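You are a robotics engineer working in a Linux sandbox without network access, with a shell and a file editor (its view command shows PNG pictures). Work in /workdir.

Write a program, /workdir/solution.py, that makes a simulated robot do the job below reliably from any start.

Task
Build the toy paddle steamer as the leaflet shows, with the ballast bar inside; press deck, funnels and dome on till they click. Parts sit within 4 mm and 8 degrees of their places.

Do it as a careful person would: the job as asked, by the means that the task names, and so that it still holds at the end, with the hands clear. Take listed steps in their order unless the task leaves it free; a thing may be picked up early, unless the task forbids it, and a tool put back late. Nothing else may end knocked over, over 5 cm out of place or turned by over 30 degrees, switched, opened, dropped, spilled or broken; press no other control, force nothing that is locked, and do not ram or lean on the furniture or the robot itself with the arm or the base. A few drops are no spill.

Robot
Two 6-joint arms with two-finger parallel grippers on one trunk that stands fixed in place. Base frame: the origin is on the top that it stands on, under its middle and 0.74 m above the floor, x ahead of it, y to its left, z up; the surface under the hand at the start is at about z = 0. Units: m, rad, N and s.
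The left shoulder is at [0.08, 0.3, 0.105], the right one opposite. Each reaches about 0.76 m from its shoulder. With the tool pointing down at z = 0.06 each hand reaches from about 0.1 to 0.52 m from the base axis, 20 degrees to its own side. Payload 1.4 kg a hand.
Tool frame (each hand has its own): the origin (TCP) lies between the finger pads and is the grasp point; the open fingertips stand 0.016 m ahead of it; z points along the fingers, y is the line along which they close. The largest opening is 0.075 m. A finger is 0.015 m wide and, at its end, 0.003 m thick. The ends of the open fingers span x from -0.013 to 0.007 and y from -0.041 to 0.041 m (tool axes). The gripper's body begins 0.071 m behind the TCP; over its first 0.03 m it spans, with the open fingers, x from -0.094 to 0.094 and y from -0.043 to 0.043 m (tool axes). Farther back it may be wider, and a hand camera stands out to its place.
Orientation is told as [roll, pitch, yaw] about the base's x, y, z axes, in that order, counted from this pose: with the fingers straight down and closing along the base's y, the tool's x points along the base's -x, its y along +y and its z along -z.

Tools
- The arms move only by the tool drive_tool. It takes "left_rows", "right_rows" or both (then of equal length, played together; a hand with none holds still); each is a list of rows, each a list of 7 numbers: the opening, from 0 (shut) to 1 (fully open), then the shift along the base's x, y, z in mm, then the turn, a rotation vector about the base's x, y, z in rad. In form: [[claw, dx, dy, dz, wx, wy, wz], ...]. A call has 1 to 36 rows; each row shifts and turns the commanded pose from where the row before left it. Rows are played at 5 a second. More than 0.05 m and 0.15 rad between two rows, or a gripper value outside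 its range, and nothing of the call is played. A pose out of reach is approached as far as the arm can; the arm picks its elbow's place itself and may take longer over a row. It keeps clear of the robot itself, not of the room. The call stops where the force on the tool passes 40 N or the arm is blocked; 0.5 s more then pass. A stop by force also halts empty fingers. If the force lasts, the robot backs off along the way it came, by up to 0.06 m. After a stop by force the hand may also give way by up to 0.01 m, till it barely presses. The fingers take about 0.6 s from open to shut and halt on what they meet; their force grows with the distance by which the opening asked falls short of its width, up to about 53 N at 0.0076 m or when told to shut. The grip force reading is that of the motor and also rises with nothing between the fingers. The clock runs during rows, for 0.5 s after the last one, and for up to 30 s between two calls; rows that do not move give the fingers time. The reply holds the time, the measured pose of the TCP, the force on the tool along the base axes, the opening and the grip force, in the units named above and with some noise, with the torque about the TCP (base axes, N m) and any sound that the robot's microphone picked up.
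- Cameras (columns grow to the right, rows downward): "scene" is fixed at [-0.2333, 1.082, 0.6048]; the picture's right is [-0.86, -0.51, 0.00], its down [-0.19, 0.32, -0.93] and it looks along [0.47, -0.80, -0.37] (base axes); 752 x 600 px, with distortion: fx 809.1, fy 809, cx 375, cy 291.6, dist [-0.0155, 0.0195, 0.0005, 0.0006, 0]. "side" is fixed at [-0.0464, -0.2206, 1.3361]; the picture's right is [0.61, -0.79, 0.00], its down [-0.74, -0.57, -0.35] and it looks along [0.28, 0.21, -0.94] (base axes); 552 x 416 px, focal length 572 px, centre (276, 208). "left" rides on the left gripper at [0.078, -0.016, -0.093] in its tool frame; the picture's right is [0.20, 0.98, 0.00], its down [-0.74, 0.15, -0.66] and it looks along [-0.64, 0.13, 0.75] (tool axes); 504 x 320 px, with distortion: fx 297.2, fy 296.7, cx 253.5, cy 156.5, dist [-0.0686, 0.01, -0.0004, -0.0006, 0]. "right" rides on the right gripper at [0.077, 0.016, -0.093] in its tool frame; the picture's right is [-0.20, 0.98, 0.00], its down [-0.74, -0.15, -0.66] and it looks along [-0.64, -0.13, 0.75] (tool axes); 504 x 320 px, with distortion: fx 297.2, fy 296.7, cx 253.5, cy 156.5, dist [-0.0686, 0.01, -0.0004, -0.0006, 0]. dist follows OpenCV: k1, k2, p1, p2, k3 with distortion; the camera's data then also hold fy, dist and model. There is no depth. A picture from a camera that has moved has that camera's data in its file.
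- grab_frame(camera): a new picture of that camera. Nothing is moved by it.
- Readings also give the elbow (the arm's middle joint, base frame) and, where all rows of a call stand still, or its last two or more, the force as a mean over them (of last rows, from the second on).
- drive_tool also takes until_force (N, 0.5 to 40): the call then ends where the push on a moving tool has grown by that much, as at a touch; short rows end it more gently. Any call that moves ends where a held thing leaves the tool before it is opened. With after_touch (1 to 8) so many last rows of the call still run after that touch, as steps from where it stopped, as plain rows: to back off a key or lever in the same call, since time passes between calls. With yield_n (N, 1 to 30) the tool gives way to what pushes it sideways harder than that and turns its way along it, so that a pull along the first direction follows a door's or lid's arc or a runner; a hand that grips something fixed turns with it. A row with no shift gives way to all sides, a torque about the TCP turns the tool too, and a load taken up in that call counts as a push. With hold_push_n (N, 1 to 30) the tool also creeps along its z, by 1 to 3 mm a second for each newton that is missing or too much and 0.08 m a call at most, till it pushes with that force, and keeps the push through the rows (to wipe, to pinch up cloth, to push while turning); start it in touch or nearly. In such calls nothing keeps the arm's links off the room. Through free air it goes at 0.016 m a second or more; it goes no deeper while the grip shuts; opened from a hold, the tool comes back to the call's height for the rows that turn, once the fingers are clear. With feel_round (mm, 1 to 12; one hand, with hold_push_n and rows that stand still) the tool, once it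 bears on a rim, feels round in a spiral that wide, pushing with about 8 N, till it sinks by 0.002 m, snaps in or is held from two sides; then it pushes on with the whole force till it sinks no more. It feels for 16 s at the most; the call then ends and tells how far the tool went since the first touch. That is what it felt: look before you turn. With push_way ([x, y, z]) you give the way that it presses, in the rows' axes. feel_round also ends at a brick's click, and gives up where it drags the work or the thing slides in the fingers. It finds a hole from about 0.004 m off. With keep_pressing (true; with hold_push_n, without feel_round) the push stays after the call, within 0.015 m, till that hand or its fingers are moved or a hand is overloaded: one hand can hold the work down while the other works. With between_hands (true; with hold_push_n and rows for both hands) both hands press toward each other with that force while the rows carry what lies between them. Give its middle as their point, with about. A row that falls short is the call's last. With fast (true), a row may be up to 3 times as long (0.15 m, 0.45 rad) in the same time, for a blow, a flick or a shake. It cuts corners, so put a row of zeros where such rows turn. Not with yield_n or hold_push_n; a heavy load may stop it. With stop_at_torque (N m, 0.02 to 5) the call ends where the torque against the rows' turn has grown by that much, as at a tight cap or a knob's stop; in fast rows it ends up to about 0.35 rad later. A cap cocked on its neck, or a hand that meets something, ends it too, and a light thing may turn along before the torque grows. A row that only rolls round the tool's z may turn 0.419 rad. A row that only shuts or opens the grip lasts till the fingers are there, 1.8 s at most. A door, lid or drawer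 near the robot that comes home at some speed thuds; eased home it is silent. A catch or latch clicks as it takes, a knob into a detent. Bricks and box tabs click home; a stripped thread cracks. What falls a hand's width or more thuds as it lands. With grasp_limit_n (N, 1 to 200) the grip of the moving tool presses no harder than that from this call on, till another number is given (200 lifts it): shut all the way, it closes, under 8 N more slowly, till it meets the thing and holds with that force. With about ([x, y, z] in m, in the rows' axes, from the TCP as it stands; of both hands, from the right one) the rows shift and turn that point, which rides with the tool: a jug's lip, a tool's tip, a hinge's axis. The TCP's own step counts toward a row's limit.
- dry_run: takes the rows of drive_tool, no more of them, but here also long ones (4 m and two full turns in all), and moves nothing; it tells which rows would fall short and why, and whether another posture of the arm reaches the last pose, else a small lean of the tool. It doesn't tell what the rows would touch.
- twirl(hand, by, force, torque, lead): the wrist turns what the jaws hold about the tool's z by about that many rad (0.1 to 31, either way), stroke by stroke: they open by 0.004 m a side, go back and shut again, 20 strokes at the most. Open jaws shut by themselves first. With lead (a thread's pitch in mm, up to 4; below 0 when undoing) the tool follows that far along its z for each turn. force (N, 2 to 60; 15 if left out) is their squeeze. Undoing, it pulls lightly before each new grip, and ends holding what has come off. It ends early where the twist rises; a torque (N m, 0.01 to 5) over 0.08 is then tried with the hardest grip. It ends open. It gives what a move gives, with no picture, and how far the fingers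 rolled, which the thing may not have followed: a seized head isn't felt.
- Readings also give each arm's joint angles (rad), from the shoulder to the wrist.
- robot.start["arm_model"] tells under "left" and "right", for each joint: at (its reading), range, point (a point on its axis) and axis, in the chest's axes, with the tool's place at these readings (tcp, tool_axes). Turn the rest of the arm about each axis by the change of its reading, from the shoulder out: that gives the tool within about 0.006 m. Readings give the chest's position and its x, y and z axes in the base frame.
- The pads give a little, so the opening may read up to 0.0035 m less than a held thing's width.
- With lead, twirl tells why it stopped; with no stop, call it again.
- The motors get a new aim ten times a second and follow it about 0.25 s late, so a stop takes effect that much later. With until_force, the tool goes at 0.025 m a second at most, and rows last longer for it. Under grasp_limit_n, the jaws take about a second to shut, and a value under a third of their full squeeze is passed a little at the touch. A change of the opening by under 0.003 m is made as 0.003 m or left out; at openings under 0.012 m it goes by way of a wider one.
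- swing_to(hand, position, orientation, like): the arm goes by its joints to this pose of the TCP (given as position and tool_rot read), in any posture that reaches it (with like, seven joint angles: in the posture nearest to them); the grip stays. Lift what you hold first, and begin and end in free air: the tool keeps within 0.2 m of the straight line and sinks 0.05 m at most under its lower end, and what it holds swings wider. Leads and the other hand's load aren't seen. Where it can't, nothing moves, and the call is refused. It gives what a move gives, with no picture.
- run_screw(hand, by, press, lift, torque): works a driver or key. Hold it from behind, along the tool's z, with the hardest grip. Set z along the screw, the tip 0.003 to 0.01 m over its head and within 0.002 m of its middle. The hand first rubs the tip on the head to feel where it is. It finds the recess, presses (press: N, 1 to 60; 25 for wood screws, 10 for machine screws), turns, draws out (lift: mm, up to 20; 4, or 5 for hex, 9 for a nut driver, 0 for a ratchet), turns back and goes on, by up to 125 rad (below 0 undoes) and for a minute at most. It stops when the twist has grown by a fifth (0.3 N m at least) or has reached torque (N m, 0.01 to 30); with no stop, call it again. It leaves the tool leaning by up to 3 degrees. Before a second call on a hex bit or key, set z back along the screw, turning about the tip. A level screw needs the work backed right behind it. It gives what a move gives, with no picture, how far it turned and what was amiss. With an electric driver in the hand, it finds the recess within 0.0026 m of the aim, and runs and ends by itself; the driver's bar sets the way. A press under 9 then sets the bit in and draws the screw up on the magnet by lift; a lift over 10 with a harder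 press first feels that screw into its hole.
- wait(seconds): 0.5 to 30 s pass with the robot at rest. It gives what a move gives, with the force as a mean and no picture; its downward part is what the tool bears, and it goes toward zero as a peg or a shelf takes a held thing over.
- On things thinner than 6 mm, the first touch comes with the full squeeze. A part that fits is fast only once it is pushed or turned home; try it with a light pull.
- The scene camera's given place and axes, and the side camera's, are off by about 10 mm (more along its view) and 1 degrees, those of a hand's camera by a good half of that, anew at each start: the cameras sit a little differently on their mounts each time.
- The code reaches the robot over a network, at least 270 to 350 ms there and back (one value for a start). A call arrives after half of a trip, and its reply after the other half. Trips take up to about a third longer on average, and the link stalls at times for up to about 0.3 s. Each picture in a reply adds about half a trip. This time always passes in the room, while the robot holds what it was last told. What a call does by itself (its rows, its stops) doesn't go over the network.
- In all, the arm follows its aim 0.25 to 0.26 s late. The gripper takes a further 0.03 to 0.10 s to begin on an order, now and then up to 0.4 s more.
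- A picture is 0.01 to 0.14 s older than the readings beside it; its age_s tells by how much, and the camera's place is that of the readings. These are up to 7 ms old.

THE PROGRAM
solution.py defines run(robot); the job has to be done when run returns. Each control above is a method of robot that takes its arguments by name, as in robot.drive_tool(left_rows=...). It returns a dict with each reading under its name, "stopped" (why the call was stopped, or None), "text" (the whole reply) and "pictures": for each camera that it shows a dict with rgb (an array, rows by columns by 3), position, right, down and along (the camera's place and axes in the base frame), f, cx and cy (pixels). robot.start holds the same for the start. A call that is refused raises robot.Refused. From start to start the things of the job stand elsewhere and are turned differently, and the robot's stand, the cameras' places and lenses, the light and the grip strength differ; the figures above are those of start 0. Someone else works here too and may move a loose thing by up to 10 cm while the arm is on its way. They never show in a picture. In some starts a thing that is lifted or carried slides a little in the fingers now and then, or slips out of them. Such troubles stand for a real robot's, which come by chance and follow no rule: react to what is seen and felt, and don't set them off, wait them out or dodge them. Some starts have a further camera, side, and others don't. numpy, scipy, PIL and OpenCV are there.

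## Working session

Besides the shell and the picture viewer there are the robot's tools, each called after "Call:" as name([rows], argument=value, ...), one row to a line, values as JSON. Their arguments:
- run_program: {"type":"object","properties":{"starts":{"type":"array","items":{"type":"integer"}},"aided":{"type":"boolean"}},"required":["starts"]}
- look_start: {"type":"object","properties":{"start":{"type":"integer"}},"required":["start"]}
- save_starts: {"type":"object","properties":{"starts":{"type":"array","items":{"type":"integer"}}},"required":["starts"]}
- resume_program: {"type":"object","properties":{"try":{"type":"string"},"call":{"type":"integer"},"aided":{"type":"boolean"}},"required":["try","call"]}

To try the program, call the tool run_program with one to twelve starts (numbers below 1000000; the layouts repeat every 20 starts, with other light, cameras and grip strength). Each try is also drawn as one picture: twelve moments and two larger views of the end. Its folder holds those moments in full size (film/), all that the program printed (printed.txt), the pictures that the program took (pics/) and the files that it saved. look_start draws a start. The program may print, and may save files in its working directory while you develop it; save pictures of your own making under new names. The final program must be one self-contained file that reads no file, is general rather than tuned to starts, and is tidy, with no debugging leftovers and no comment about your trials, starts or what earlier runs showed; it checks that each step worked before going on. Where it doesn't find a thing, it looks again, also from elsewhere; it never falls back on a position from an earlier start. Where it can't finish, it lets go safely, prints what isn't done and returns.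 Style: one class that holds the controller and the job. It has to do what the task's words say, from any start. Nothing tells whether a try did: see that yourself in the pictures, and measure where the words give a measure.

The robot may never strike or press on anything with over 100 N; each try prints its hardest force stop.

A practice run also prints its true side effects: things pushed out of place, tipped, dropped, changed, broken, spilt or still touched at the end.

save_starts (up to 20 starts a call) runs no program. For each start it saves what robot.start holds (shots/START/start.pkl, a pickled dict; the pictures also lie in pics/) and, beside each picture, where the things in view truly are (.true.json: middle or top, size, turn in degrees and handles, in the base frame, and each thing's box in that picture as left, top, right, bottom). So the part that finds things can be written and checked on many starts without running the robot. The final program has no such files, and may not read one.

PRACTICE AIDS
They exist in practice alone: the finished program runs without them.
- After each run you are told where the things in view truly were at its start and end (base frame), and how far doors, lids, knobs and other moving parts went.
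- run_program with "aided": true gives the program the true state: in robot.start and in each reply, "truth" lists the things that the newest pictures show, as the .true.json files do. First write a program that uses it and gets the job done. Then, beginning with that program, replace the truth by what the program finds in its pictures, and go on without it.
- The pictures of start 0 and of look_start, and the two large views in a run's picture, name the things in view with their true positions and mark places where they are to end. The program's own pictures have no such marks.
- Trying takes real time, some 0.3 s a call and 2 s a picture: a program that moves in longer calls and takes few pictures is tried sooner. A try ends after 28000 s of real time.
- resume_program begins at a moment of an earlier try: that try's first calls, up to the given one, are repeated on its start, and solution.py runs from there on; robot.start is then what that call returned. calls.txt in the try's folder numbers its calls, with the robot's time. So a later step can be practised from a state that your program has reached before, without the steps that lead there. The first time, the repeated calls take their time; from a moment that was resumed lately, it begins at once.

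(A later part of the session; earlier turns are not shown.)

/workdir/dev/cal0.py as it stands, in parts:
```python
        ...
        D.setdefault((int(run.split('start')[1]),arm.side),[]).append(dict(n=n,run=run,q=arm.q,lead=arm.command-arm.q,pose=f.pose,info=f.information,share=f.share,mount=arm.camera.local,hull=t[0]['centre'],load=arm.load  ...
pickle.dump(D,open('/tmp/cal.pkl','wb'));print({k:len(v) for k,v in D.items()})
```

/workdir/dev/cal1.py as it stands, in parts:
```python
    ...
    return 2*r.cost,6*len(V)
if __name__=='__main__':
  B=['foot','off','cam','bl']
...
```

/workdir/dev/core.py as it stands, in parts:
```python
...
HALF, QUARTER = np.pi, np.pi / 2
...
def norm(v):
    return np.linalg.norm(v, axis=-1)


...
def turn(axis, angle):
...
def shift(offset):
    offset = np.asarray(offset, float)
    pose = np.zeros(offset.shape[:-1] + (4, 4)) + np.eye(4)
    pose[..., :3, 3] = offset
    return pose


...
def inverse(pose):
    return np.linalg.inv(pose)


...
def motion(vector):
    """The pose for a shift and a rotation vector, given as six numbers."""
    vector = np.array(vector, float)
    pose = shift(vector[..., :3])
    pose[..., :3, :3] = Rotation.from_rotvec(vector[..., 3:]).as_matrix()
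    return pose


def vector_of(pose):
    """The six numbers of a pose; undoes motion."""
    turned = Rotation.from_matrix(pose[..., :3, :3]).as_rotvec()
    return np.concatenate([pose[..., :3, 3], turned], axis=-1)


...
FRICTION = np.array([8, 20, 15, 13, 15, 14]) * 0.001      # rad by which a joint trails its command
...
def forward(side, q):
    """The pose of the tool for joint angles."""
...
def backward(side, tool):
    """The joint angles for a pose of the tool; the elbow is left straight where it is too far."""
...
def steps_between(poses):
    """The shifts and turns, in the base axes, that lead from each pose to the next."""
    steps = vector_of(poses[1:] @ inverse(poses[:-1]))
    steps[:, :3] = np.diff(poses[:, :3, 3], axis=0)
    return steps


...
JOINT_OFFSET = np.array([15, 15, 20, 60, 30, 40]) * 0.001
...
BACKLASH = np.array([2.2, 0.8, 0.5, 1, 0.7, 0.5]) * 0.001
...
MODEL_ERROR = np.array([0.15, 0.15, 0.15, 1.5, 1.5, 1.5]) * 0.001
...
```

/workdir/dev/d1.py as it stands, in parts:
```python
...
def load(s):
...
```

```bash
cd /workdir/dev; export OMP_NUM_THREADS=1; cat > cal2.py <<'E'
from core import *
import pickle
from scipy.optimize import least_squares
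np.set_printoptions(precision=1,suppress=True,linewidth=220)
D=pickle.load(open('/tmp/cal.pkl','rb'))
def fk(side,q,A):
    A=motion(A.reshape(5,6));q=q.T
    return (shift([0.06, 0.3 * side, 0.105]) @ turn(Z, -side * q[0]) @ shift([0.02,0, 0])@A[0]
            @ turn(Y, q[1]) @ shift([0, 0, 0.264])@A[1] @ turn(Y, q[2]) @ shift([-0.06, 0, 0.245])@A[2]
            @ turn(Y, q[3]) @ shift([0, 0, 0.0748])@A[3] @ turn(X, -side * (q[4] - QUARTER))@A[4]
            @ turn(Z, -side * q[5]) @ shift([0.044, 0, 0.1655]))
SD=dict(foot=np.r_[[.02]*6],off=JOINT_OFFSET*2,cam=np.r_[[.01]*3,[.05]*3],bl=np.full(6,.003),A=np.tile(np.r_[[.005]*3,[.02]*3],5),sc=np.full(6,.02),g=np.full(4,.05),h1=np.full(12,.01),h2=np.full(12,.005),cross=np.full(36,.002),cq=np.full(36,.02))
def fit(V,side,use,show=False,T=None):
    H=shift(np.array(V[0]['hull'])+[0,.00535,-.028])@turn(Z,-QUARTER)
    sizes=[len(SD[u]) for u in use]
    def unpack(x):
        P={k:0*s for k,s in SD.items()}
        for u,p in zip(use,np.split(x,np.cumsum(sizes))):P[u]=p*SD[u]
        return P
    def pred(P,V,dq=0):
        q=np.array([v['q'] for v in V]);a=np.cumsum(q[:,1:4],1).T;l=np.clip(np.array([v['lead'] for v in V])/FRICTION,-1,1)
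        g=np.c_[0*a[0],np.sin(a[0])*.6+np.sin(a[1])*.4,np.sin(a[1]-.24),np.sin(a[2]),np.cos(q[:,4])*np.cos(a[2]),0*a[0]]*np.r_[0,P['g'],0];d=q-[.3,.2,1.5,1.3,1.57,0]
        qq=q+dq+P['off']-l*P['bl']+l@P['cross'].reshape(6,6)+d@P['cq'].reshape(6,6)+P['sc']*d+g+P['h1'][:6]*np.sin(q)+P['h1'][6:]*np.cos(q)+P['h2'][:6]*np.sin(2*q)+P['h2'][6:]*np.cos(2*q)
        F=shift([.06,.3*side,.105])
        return inverse(F@motion(P['foot'])@inverse(F)@fk(side,qq,P['A'])@V[0]['mount']@motion(P['cam']))@H
    P0=unpack(np.zeros(sum(sizes)));T0=pred(P0,V);J=np.stack([vector_of(inverse(T0)@pred(P0,V,d*1e-5))/1e-5 for d in np.eye(6)],-1)
    C=inverse(np.array([v['info'] for v in V])+1e2*np.eye(6))+J@J.swapaxes(1,2)*.001**2+np.diag(MODEL_ERROR**2);W=np.linalg.cholesky(inverse(C)).swapaxes(1,2);M=np.array([v['pose'] for v in V])
    def res(x):return np.r_[(W@vector_of(inverse(pred(unpack(x),V))@M)[...,None]).ravel(),x]
    r=least_squares(res,np.zeros(sum(sizes)));P=unpack(r.x)
    if show:
        for u in use:print('   ',u,P[u]*1000)
        for v in T or []:
            m=inverse(V[0]['mount']@motion(P['cam']));a,c=H@inverse(pred(P,[v])[0])@m,H@inverse(v['pose'])@m
            print('%3d'%v['n'],'q',' '.join('%5.2f'%x for x in v['q']),'| lead',' '.join('%4.0f'%x for x in v['lead']*1000),'| tool',' '.join('%5.1f'%x for x in steps_between(np.array([a,c]))[0]*1000))
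    return round(2*r.cost),6*len(V)
if __name__=='__main__':
  B=['foot','off','cam','bl'];V=[v for v in D[26,1] if v['run'][:3]=='014']
  print(fit(V,1,B,1,D[26,1][:14]+V[:22]),[(e,fit(V,1,B+[e])[0]) for e in list(SD)[4:]])
E
python3 cal2.py
```

```text
    foot [-34.5   6.7  -0.3   6.4  -1.8   1.2]
    off [  -2.8   -1.5   -7.7 -134.1  -12.5   54.7]
    cam [ -2.   -5.4 -11.1   1.4  13.4  -5.4]
    bl [ 2.4 -0.4  0.6  0.7  0.9  1.5]
 18 q  0.14 -0.43  1.94  1.16  0.84  1.73 | lead   11   -6   16  -22  -18   18 | tool   5.6   0.0   0.8  -1.3  14.3   4.3
 20 q  1.18 -0.70  2.52  0.61  1.76  0.92 | lead    7   -7   15  -18   10  -14 | tool  12.7  -1.3  -5.5   1.3  -3.6   6.7
 22 q  0.26 -0.32  2.37  0.76  0.90 -1.80 | lead   -5    9  -22   19  -14  -15 | tool   5.5   0.8  -1.7   0.1  -5.4   1.8
 36 q  0.13 -0.43  1.94  1.16  0.84  1.72 | lead   -3   -5   11  -19  -12   24 | tool   1.5   1.5  -2.3  -8.2  -0.7   0.2
 38 q -0.40 -0.35  1.84  1.30  0.93  1.95 | lead   -2    4  -18   10   17   14 | tool   0.5  -0.9  -3.3   1.2  -8.8   0.4
 56 q  0.27  0.55  1.29  1.45  1.59  1.78 | lead    9   20  -20   15    9   14 | tool   9.8  -0.2  -1.6 -11.2  -2.5   8.5
 67 q  0.96  0.71  1.15  1.43  1.60 -0.70 | lead    7  -14    5   -2   11   -6 | tool   2.7   0.2  -2.1   1.1  10.1  -3.5
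 73 q  0.95  0.75  1.12  1.42  1.60 -0.68 | lead   -8  -35  -19   14   14    7 | tool   5.2  -0.1  -3.0   4.6   4.4   1.6
 77 q  0.95  0.73  1.14  1.41  1.60 -0.68 | lead    7  -34  -25   19   14    9 | tool   4.2  -0.4  -2.5   4.7   4.9   2.3
 86 q  0.95  0.72  1.13  1.40  1.60 -0.68 | lead   -5  -42   12   -6   -8  -15 | tool   3.5  -0.1  -2.2   7.6   7.5  -0.2
 92 q  0.95  0.74  1.13  1.41  1.60 -0.68 | lead    7  -44   10   -4   -6    9 | tool   4.3  -0.2  -2.2   6.8   6.2   2.4
 98 q  0.95  0.73  1.14  1.40  1.60 -0.67 | lead   -8  -35  -27   -1   -7    7 | tool   4.4   0.4  -2.4   8.3   5.7   0.0
104 q  0.95  0.74  1.12  1.41  1.60 -0.68 | lead    7   15    9   -4   12   11 | tool   5.3  -0.1  -2.6   4.0   9.6   3.9
109 q  0.95  0.72  1.13  1.40  1.60 -0.68 | lead   -4  -37  -17    3    0  -17 | tool   3.7   0.2  -2.3   8.4  10.4  -0.1
 54 q  0.85  0.16  1.48  1.39  1.62 -1.92 | lead    5   13   -4    3   13  -12 | tool  -1.9  -0.8   2.2   0.8 -17.7   1.1
 56 q  1.02  0.21  1.60  1.40  1.89 -0.60 | lead    4   12   15    8   11    9 | tool  -0.2   0.2  -1.7  -6.3  -2.4   2.0
 58 q  1.10  0.13  1.85  1.13  2.13  1.91 | lead    9  -18   11  -12   21  102 | tool  -0.8   1.2  -0.2   3.5  -2.5  -4.3
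 60 q  0.61 -0.14  1.86  1.17  1.24  1.00 | lead   -7  -11   17   -8  -17  -10 | tool   1.6   0.1   1.3  -5.9   5.9  -1.0
 62 q  0.50 -0.08  2.12  0.81  1.03  0.78 | lead   -9    4   19  -24  -18  -11 | tool   1.0   0.3  -0.1  -5.5   3.7  -1.7
 64 q  1.06  0.08  1.98  0.75  1.95  1.82 | lead    4   15  -21    6   13   11 | tool   0.2   0.9   0.3   3.4   3.4   1.8
 66 q  1.05  0.38  1.43  1.23  1.76 -0.15 | lead   -5   19  -23   17   -8  -11 | tool  -0.5   0.7   0.5  -2.0   4.8  -5.1
 68 q  1.00  0.20  1.66  1.39  1.95 -1.22 | lead   -9  -18   12   13   20  -14 | tool  -0.4  -0.2   0.1   1.6   3.1   2.1
 70 q  0.54  0.26  1.69  1.19  1.26  0.94 | lead   -7   12   13  -13  -14   16 | tool  -0.1  -0.4  -0.2   3.0  -4.0   0.5
 72 q  0.53 -0.14  2.37  0.35  1.01  1.48 | lead   -4  -16   16  -21  -14   16 | tool   2.8   0.4  -0.9  -5.3   4.8  -0.5
 74 q  0.69 -0.17  2.14  0.84  1.41 -0.63 | lead    3   11   11  -14    8    6 | tool  -0.1   0.5  -0.5  -4.0  -3.0   3.9
 76 q  0.96  0.12  1.65  1.37  1.87 -1.71 | lead    7   17  -21   14   15  -10 | tool  -1.7  -0.0  -0.2  -1.0  -9.8  -0.8
 78 q  0.59  0.22  1.69  1.17  1.13 -1.43 | lead   -5   18   13  -11  -17   10 | tool  -1.0  -0.8  -0.4   1.0  -9.6  -0.8
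 80 q  0.89 -0.28  2.31  0.58  1.70  1.34 | lead    8   -9   13  -15   11   14 | tool  -0.8   0.2   0.3  -0.6   5.5   1.2
 82 q  1.01  0.25  1.50  1.47  1.88 -0.82 | lead    6   19  -23   13   12  -17 | tool  -0.9  -0.1   1.1   1.6  -0.3  -0.0
 84 q  1.22  0.42  1.39  1.33  2.09  1.93 | lead    9   23  -24  -10   22   44 | tool  -0.3   0.3  -0.1   5.6  -2.5  -1.6
 86 q  1.17  0.56  1.18  1.45  1.97 -0.15 | lead   -8   17  -14    8  -14  -18 | tool   0.2   0.6   0.2  -3.7   4.5  -4.7
 88 q  0.90  0.02  1.83  1.01  1.57 -0.38 | lead   -8  -10   15  -12  -14  -12 | tool   0.3   0.4  -0.2  -1.3  -1.0  -1.6
 90 q  1.06  0.05  1.62  1.40  1.97 -1.55 | lead    5   13  -18   10   15  -18 | tool  -0.2   0.0  -0.8  -1.6   2.0   1.9
 92 q  0.64 -0.03  1.95  0.96  1.22 -0.72 | lead   -6  -20   16  -16  -18   18 | tool  -0.0  -0.1  -0.2   1.1  -6.4   2.6
 94 q  0.59  0.11  1.79  1.10  1.20  0.71 | lead  -10   14  -18   11  -20   12 | tool   0.5   0.4   0.4  -4.7   2.8  -1.4
 96 q  0.61  0.08  1.67  1.25  1.28 -1.62 | lead    5  -15  -21   16   12  -14 | tool   0.7  -0.4   1.3   5.2  -5.4  -0.6
(347, 240) [('A', 278), ('sc', 337), ('g', 342), ('h1', 327), ('h2', 327), ('cross', 280), ('cq', 213)]
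```

```bash
cd /workdir/dev; export OMP_NUM_THREADS=1; cat > cal3.py <<'E'
from core import *
import pickle
from scipy.optimize import least_squares
np.set_printoptions(precision=1,suppress=True,linewidth=220)
D=pickle.load(open('/tmp/cal.pkl','rb'))
SD=dict(foot=np.r_[[.01]*6],c=np.r_[[.03]*3],off=JOINT_OFFSET*2,cam=np.r_[[.01]*3,[.02]*3],bl=np.full(6,.003),sc=np.full(6,.02),g=np.full(4,.05),h1=np.full(12,.01),cross=np.full(36,.002),cl=np.full(18,.002),cq=np.full(18,.02),cp=np.full(9,.1),tool=np.full(3,.03))
def fit(V,side,use,show=False,T=None):
    H=shift(np.array(V[0]['hull'])+[0,.00535,-.028])@turn(Z,-QUARTER)
    sizes=[len(SD[u]) for u in use]
    def unpack(x):
        P={k:0*s for k,s in SD.items()}
        for u,p in zip(use,np.split(x,np.cumsum(sizes))):P[u]=p*SD[u]
        return P
    def pred(P,V,dq=0):
        q=np.array([v['q'] for v in V]);a=np.cumsum(q[:,1:4],1).T;l=np.clip(np.array([v['lead'] for v in V])/FRICTION,-1,1)
        g=np.c_[0*a[0],np.sin(a[0])*.6+np.sin(a[1])*.4,np.sin(a[1]-.24),np.sin(a[2]),np.cos(q[:,4])*np.cos(a[2]),0*a[0]]*np.r_[0,P['g'],0];d=q-[.8,.2,1.6,1.2,1.57,0]
        T=forward(side,q)
        q=backward(side,shift(P['c']+l@P['cl'].reshape(6,3)+d@P['cq'].reshape(6,3)+(T[:,:3,3]-[.3,0,.15])@P['cp'].reshape(3,3))@T@shift(P['tool']))
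        qq=q+dq+P['off']-l*P['bl']+l@P['cross'].reshape(6,6)+P['sc']*d+g+P['h1'][:6]*np.sin(q)+P['h1'][6:]*np.cos(q)
        F=shift([.06,.3*side,.105])
        return inverse(F@motion(P['foot'])@inverse(F)@forward(side,qq)@V[0]['mount']@motion(P['cam']))@H
    P0=unpack(np.zeros(sum(sizes)));T0=pred(P0,V);J=np.stack([vector_of(inverse(T0)@pred(P0,V,d*1e-5))/1e-5 for d in np.eye(6)],-1)
    C=inverse(np.array([v['info'] for v in V])+1e2*np.eye(6))+J@J.swapaxes(1,2)*.001**2+np.diag(MODEL_ERROR**2);W=np.linalg.cholesky(inverse(C)).swapaxes(1,2);M=np.array([v['pose'] for v in V])
    def res(x):return np.r_[(W@vector_of(inverse(pred(unpack(x),V))@M)[...,None]).ravel(),x]
    r=least_squares(res,np.zeros(sum(sizes)));P=unpack(r.x)
    if show:
        for u in use:print('   ',u,P[u]*1000)
        for v in T or []:
            m=inverse(V[0]['mount']@motion(P['cam']));a,c=H@inverse(pred(P,[v])[0])@m,H@inverse(v['pose'])@m
            print('%3d'%v['n'],'q',' '.join('%5.2f'%x for x in v['q']),'| lead',' '.join('%4.0f'%x for x in v['lead']*1000),'| tool',' '.join('%5.1f'%x for x in steps_between(np.array([a,c]))[0]*1000))
    return round(2*r.cost),6*len(V)
if __name__=='__main__':
  B=['c','off','cam','bl'];V=[v for v in D[26,1] if v['hull']==D[26,1][0]['hull']]
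  print(fit(V,1,B,1,V[:9]),[(e,fit(V,1,B+[e])[0]) for e in SD if e not in B])
  for e in ('cl','cq','cp','tool'):fit(V,1,B+[e],1)
E
python3 cal3.py
```

```text
    c [-32.6   5.    1.1]
    off [  -8.5    4.3   -2.6 -135.7   -4.7   59.2]
    cam [ -0.   -5.8 -11.5  -0.2   6.2   1. ]
    bl [ 2.7  0.8  2.1  3.6  0.1 -0.1]
 18 q  0.14 -0.43  1.94  1.16  0.84  1.73 | lead   11   -6   16  -22  -18   18 | tool   2.0  -0.6   2.0  -5.1   5.4  -3.8
 20 q  1.18 -0.70  2.52  0.61  1.76  0.92 | lead    7   -7   15  -18   10  -14 | tool  14.1  -0.1  -4.0   0.6 -25.5   1.2
 22 q  0.26 -0.32  2.37  0.76  0.90 -1.80 | lead   -5    9  -22   19  -14  -15 | tool   2.7   0.6  -0.6   0.8 -10.0   0.5
 36 q  0.13 -0.43  1.94  1.16  0.84  1.72 | lead   -3   -5   11  -19  -12   24 | tool  -2.1   0.8  -0.9 -12.2 -10.0  -7.6
 38 q -0.40 -0.35  1.84  1.30  0.93  1.95 | lead   -2    4  -18   10   17   14 | tool  -2.0  -4.6   1.9 -12.4 -26.2  -7.9
 56 q  0.27  0.55  1.29  1.45  1.59  1.78 | lead    9   20  -20   15    9   14 | tool   8.3  -0.6   0.2 -15.0  -8.4   7.5
 67 q  0.96  0.71  1.15  1.43  1.60 -0.70 | lead    7  -14    5   -2   11   -6 | tool  -0.1  -0.0  -1.8   0.0   1.6  -1.7
 73 q  0.95  0.75  1.12  1.42  1.60 -0.68 | lead   -8  -35  -19   14   14    7 | tool   2.4  -0.2  -2.0   4.3  -3.1   2.3
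 77 q  0.95  0.73  1.14  1.41  1.60 -0.68 | lead    7  -34  -25   19   14    9 | tool   1.3  -0.4  -1.5   4.4  -2.7   2.2
(3247, 384) [('foot', 2398), ('sc', 2399), ('g', 2418), ('h1', 2159), ('cross', 2959), ('cl', 3059), ('cq', 1432), ('cp', 1826), ('tool', 2747)]
    c [-32.5   5.2   1.9]
    off [  -6.9    5.3    0.  -138.7   -3.7   60.6]
    cam [  0.1  -5.7 -11.6  -1.2   6.4   1. ]
    bl [3.4 4.3 1.7 2.2 1.4 0. ]
    cl [-0.5 -0.1  0.1 -0.4  0.3 -1.4 -0.6  0.1 -0.3 -0.3  0.  -0.5  0.7  0.2 -0.3  0.2 -0.3  0.3]
    c [-21.2  -7.4  -6. ]
    off [  -3.2  -60.2   75.8 -152.4    1.5   63.4]
    cam [ -0.6  -0.4 -18.5   0.3   7.2   1.9]
    bl [ 2.7 -0.1  0.7  2.2  0.2  1.5]
    cq [ -8.9 -13.4   4.2   3.3   3.3 -19.6   2.5  -1.2   2.7  -4.3   1.4   2.9   0.9   6.5  -3.7   0.3   0.4   0.4]
    c [-34.9   1.4   4.7]
    off [ -11.8  -14.7   43.2 -165.7   -0.1   55.7]
    cam [ -1.5  -4.2 -12.1   1.6   5.7   1.8]
    bl [2.6 0.  0.6 1.7 0.4 1.3]
    cp [  4.1  -6.3 -35.3  32.   -6.8  31.  -47.2   2.5  28. ]
    c [-32.8   3.9  -3.5]
    off [  -9.6   10.4  -16.2 -132.6   -1.5   58.7]
    cam [ -3.2   8.5 -34.7   3.3   4.2   1.5]
    bl [3.1 0.6 1.9 3.4 1.8 0.6]
    tool [-3.7  4.3 22.8]
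```

```bash
cd /workdir/dev; export OMP_NUM_THREADS=1; cat > cal4.py <<'E'
from core import *
import pickle
from scipy.optimize import least_squares
np.set_printoptions(precision=1,suppress=True,linewidth=220)
D=pickle.load(open('/tmp/cal.pkl','rb'))
SD=dict(foot=np.r_[[.02]*3],off=JOINT_OFFSET*2,cam=np.r_[[.01]*3,[.02]*3],bl=np.full(6,.003),c=np.r_[[.03]*3])
V=[v for v in D[26,1] if v['hull']==D[26,1][0]['hull']];side=1
H=shift(np.array(V[0]['hull'])+[0,.00535,-.028])@turn(Z,-QUARTER);M=np.array([v['pose'] for v in V])
q=np.array([v['q'] for v in V]);l=np.clip(np.array([v['lead'] for v in V])/FRICTION,-1,1)
tool=H@inverse(M)@inverse(V[0]['mount'])
# rotation only
def rr(x):
    qq=backward(side,shift(np.r_[x[18:20],0])@forward(side,q))
    return steps_between2(motion(np.r_[0,0,0,x[:3]])@forward(side,qq+x[3:9]-l*x[9:15])@V[0]['mount']@motion(np.r_[0,0,0,x[15:18]]),H@inverse(M))[:,3:]
def steps_between2(a,b):
    s=vector_of(b@inverse(a));s[:,:3]=(b-a)[:,:3,3];return s
r=least_squares(lambda x:np.r_[rr(x).ravel()/.003,x/np.r_[[.02]*3,JOINT_OFFSET*2,[.003]*6,[.02]*3,.03,.03]],np.zeros(20),loss='soft_l1');print(r.x*1000,rr(r.x).std(0)*1000)
cam=motion(np.r_[-.001,-.005,-.0115,r.x[15:18]]);tool=H@inverse(M)@inverse(V[0]['mount']@cam)
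E=steps_between2(forward(side,q),tool);E2=steps_between2(forward(side,q+r.x[3:9]*[0,0,0,1,1,1]+[0,0,0,r.x[4]+r.x[5],0,0]-l*BACKLASH),tool)
for v,e,e2,w in sorted(zip(V,E,E2,rr(r.x)),key=lambda a:a[0]['q'][0]):
    if v['run'][:3]!='011' or v['n']<80 or v['n']==104:print(v['run'][:3],'%3d'%v['n'],' '.join('%5.2f'%x for x in v['q']),'|',' '.join('%4.0f'%x for x in v['lead'][:4]*1000),'|',' '.join('%4.0f'%x for x in forward(1,v['q'])[:3,3]*1000),'|',' '.join('%5.1f'%x for x in e[:3]*1000),'%5.1f |'%(norm(e[:3])*1000),' '.join('%5.1f'%x for x in e2[:3]*1000),'|',' '.join('%3.0f'%x for x in w*1000))
E
python3 cal4.py
```

```text
[  13.1    3.6    2.1   -4.8   -5.7  -10.3 -134.9  -14.4   62.4    2.9    3.1    3.     1.9    0.2    0.8    3.4    6.7    1.5   10.5  -11.2] [3.8 5.8 2.5]
011  38 -0.40 -0.35  1.84  1.30  0.93  1.95 |   -2    4  -18   10 |  337  273  266 | -12.4  13.9  13.1  22.8 | -36.4   4.9  -2.8 |   3  -2   0
011  36  0.13 -0.43  1.94  1.16  0.84  1.72 |   -3   -5   11  -19 |  272  127  273 | -12.9   4.0  14.4  19.7 | -34.7   8.1  -2.7 |  -4   1   1
011  18  0.14 -0.43  1.94  1.16  0.84  1.73 |   11   -6   16  -22 |  272  127  273 |  -8.1   3.3  17.6  19.6 | -30.5   6.7   0.4 |   3  16   4
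011  22  0.26 -0.32  2.37  0.76  0.90 -1.80 |   -5    9  -22   19 |  301  162   83 |  -2.5  -0.8  13.1  13.4 | -29.5   8.7  -1.7 |   0  -4   2
011  56  0.27  0.55  1.29  1.45  1.59  1.78 |    9   20  -20   15 |  422  161   83 |  11.2  -1.8  -1.0  11.4 | -26.4   9.3  -0.8 |  -9   1   7
014 128  0.40  0.02  1.90  1.15  1.16  0.80 |   -5  -17   16  -16 |  265  112  127 |  -4.8  -8.6   3.1  10.3 | -34.6   8.2   0.3 |  -1  -2  -3
014 120  0.47  0.07  1.72  1.27  1.19 -2.01 |   -9  -17   -9   14 |  344  129  134 |  -5.9  -9.5   8.9  14.3 | -34.8   7.4   1.1 |   1  -3  -4
014  62  0.50 -0.08  2.12  0.81  1.03  0.78 |   -9    4   19  -24 |  248   72  111 |  -8.6  -9.6   9.4  16.0 | -33.4   8.4  -0.6 |  -2   4   0
014  72  0.53 -0.14  2.37  0.35  1.01  1.48 |   -4  -16   16  -21 |  265   33  100 | -11.0  -5.9  17.9  21.8 | -30.8   8.1  -1.8 |  -4   3   0
014  70  0.54  0.26  1.69  1.19  1.26  0.94 |   -7   12   13  -13 |  285   68  104 |  -6.7 -13.1   0.7  14.8 | -35.0   8.5  -0.2 |   7  -3   0
014  78  0.59  0.22  1.69  1.17  1.13 -1.43 |   -5   18   13  -11 |  323   86   94 |  -9.7 -13.5   4.0  17.1 | -35.7   7.9  -0.3 |   2  -7  -1
014  94  0.59  0.11  1.79  1.10  1.20  0.71 |  -10   14  -18   11 |  258   61  125 |  -8.5 -13.8   4.7  16.9 | -34.3   9.2  -0.2 |  -2   1  -1
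014  96  0.61  0.08  1.67  1.25  1.28 -1.62 |    5  -15  -21   16 |  329  107  142 |  -8.3 -12.4   9.3  17.5 | -34.7   8.4   1.9 |   1  -8  -1
014  60  0.61 -0.14  1.86  1.17  1.24  1.00 |   -7  -11   17   -8 |  228   75  169 |  -8.0 -14.1  10.6  19.4 | -33.6   8.5   1.0 |  -4   4   0
014 100  0.63 -0.02  2.02  0.89  1.21 -1.82 |   -6   20  -29   18 |  321   87   88 | -10.1 -12.2  12.4  20.1 | -34.5   8.6  -0.3 |   3  -0  -5
014  92  0.64 -0.03  1.95  0.96  1.22 -0.72 |   -6  -20   16  -16 |  279  102  102 | -10.3 -15.3   7.9  20.1 | -34.5   8.5   0.4 |  -1 -10   3
014 102  0.64  0.14  1.62  1.29  1.28 -1.16 |    5   17  -19   12 |  306  106  134 |  -8.7 -14.8   2.7  17.3 | -34.5   8.3  -0.7 |  -3  -2  -0
014 112  0.65  0.24  1.63  1.11  1.10  0.43 |   -1  -22   18  -16 |  267   30  130 | -10.9 -15.8   4.9  19.8 | -34.8   7.6   0.8 |   3   0   0
014  74  0.69 -0.17  2.14  0.84  1.41 -0.63 |    3   11   11  -14 |  267  128   84 | -11.0 -15.7   9.0  21.2 | -34.4   9.3  -0.5 |  -4  -3   3
014 118  0.80  0.08  1.73  1.14  1.46  0.56 |   -6   14  -22   13 |  239   54  128 | -12.4 -21.1   5.8  25.2 | -34.5   9.1   0.5 |   1   1   2
014  98  0.85 -0.11  2.08  0.83  1.56 -1.87 |   10  -14   12  -15 |  311   77  105 | -16.1 -14.6  14.8  26.3 | -35.4   8.6   0.3 |   0  -7  -3
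014  54  0.85  0.16  1.48  1.39  1.62 -1.92 |    5   13   -4    3 |  331   69  172 | -16.1 -16.7   9.5  25.1 | -36.8   8.2   1.9 |  -0 -16   0
014 104  0.87  0.18  1.74  0.99  1.45 -0.72 |   -2   15    8  -13 |  288   46   94 | -13.6 -20.1   4.8  24.7 | -32.3   9.3  -1.3 |  -3  12  -0
014 132  0.88  0.09  1.72  1.09  1.50  0.18 |   -8  -17   13  -13 |  244   47  125 | -15.7 -22.4   6.9  28.2 | -34.5   9.3   1.3 |  -1  -2   1
014  80  0.89 -0.28  2.31  0.58  1.70  1.34 |    8   -9   13  -15 |  238   47   89 | -15.6 -18.2  20.9  31.7 | -34.5   9.0  -0.7 |  -1   4   1
014  88  0.90  0.02  1.83  1.01  1.57 -0.38 |   -8  -10   15  -12 |  263   70  116 | -16.4 -21.7   6.3  27.9 | -33.8   9.4  -0.0 |  -4  -4  -1
014 108  0.90  0.21  1.67  1.17  1.61 -1.35 |   -8   18  -24  -10 |  308   66  106 | -17.5 -18.5   2.8  25.7 | -35.0   9.8  -0.2 |  -3 -18   1
014 122  0.91  0.12  1.75  1.03  1.55 -1.23 |    2   17   12  -13 |  303   47  115 | -16.8 -19.2   5.6  26.1 | -34.2   8.9  -2.7 |  -9  -0  -1
014 124  0.93  0.30  1.27  1.50  1.60  1.60 |    9   16  -14    7 |  245  -13  176 | -12.1 -24.4   5.5  27.8 | -34.0   7.5  -1.3 |   8   3   1
014 130  0.95  0.58  1.15  1.44  1.69  1.19 |   -1   23  -27   16 |  272  -31  103 | -15.0 -24.4  -1.1  28.6 | -35.1   9.7  -1.1 |   7   1  -2
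011  73  0.95  0.75  1.12  1.42  1.60 -0.68 |   -8  -35  -19   14 |  309    7   53 | -13.2 -21.4 -10.5  27.3 | -28.6   9.6  -2.0 |  -1  -1   1
011 104  0.95  0.74  1.12  1.41  1.60 -0.68 |    7   15    9   -4 |  311    6   56 | -11.6 -20.3  -9.6  25.3 | -28.3   9.7  -2.4 |   5   9   2
011  77  0.95  0.73  1.14  1.41  1.60 -0.68 |    7  -34  -25   19 |  309    8   56 | -12.8 -20.6  -9.6  26.1 | -29.5   9.4  -1.5 |  -1  -0   0
014  76  0.96  0.12  1.65  1.37  1.87 -1.71 |    7   17  -21   14 |  312   99  158 | -19.7 -16.5   2.0  25.8 | -36.3   9.1  -0.1 |  -2  -9  -2
011  67  0.96  0.71  1.15  1.43  1.60 -0.70 |    7  -14    5   -2 |  302   11   63 | -14.7 -20.1  -9.4  26.6 | -31.0   9.9  -1.2 |  -2   7  -5
014 116  0.97 -0.13  2.12  0.86  1.96  1.57 |   -7  -14   14  -18 |  249   61   86 | -16.4 -22.7  14.2  31.4 | -34.7   9.6   0.3 |  -2  -3  -2
013  72  0.98  0.57  1.39  1.15  1.69 -0.65 |    6  -24  -24   -5 |  312    6   53 | -17.0 -19.9  -2.9  26.3 | -32.7  10.7   0.1 |   0  -3   0
014 106  0.99  0.11  1.74  1.21  1.83 -0.64 |    5  -15  -17   15 |  273   99  129 | -19.1 -21.0  -1.5  28.4 | -34.1   9.4   0.2 |  -5  -7   0
014  68  1.00  0.20  1.66  1.39  1.95 -1.22 |   -9  -18   12   13 |  298  112  140 | -21.6 -18.6  -4.0  28.8 | -34.8   8.8   1.5 |  -2   2   1
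013  67  1.00  0.54  1.40  1.20  1.69 -0.65 |    3   14    7  -11 |  298   12   61 | -17.9 -21.2  -4.7  28.1 | -32.7  10.1  -1.3 |   5   1   1
014  82  1.01  0.25  1.50  1.47  1.88 -0.82 |    6   19  -23   13 |  281   99  155 | -21.4 -19.5  -5.1  29.4 | -35.1   9.2   1.7 |   1  -1  -1
014  56  1.02  0.21  1.60  1.40  1.89 -0.60 |    4   12   15    8 |  269  104  144 | -20.8 -20.6  -7.7  30.3 | -34.3   9.5  -0.9 |  -4  -2  -0
014  66  1.05  0.38  1.43  1.23  1.76 -0.15 |   -5   19  -23   17 |  269   13  111 | -20.9 -23.9  -0.7  31.7 | -34.2  10.3   0.1 |  -2   2  -5
014  64  1.06  0.08  1.98  0.75  1.95  1.82 |    4   15  -21    6 |  261  -17   79 | -17.2 -21.5  16.0  31.9 | -33.2  10.2  -1.4 |   5   3   2
014  90  1.06  0.05  1.62  1.40  1.97 -1.55 |    5   13  -18   10 |  296   92  195 | -22.1 -17.1   1.7  28.0 | -34.6   9.0  -0.6 |  -4   2   0
014  58  1.10  0.13  1.85  1.13  2.13  1.91 |    9  -18   11  -12 |  255   36   88 | -18.0 -23.0   5.9  29.8 | -34.5  10.8  -0.1 |   2  -5  -5
014 110  1.11  0.29  1.57  1.15  1.93  0.66 |    7   13  -14    6 |  242    6  104 | -20.1 -25.4   1.0  32.4 | -33.9  10.5  -0.8 |   3  -4  -2
014 114  1.12  0.38  1.48  1.46  2.05 -0.64 |    7   18  -17   14 |  278   74  136 | -24.2 -18.5 -11.4  32.5 | -33.7   9.3  -0.3 |  -8  -8   0
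014 126  1.15  0.14  1.65  1.22  1.93 -0.39 |    6  -22   15  -11 |  247   58  143 | -23.6 -22.6  -2.0  32.7 | -33.4   9.9  -0.3 |  -5  -2  -5
014  86  1.17  0.56  1.18  1.45  1.97 -0.15 |   -8   17  -14    8 |  265   -0  124 | -25.0 -23.3  -7.5  34.9 | -33.3  10.2   0.2 |  -4   1  -5
011  20  1.18 -0.70  2.52  0.61  1.76  0.92 |    7   -7   15  -18 |  150   75  103 | -12.5 -22.2  18.2  31.3 | -20.7   7.1  -6.6 |  -1  -2   7
014  84  1.22  0.42  1.39  1.33  2.09  1.93 |    9   23  -24  -10 |  239  -58  108 | -21.3 -25.6   4.2  33.6 | -33.5  10.2  -1.4 |   7  -5  -3
```

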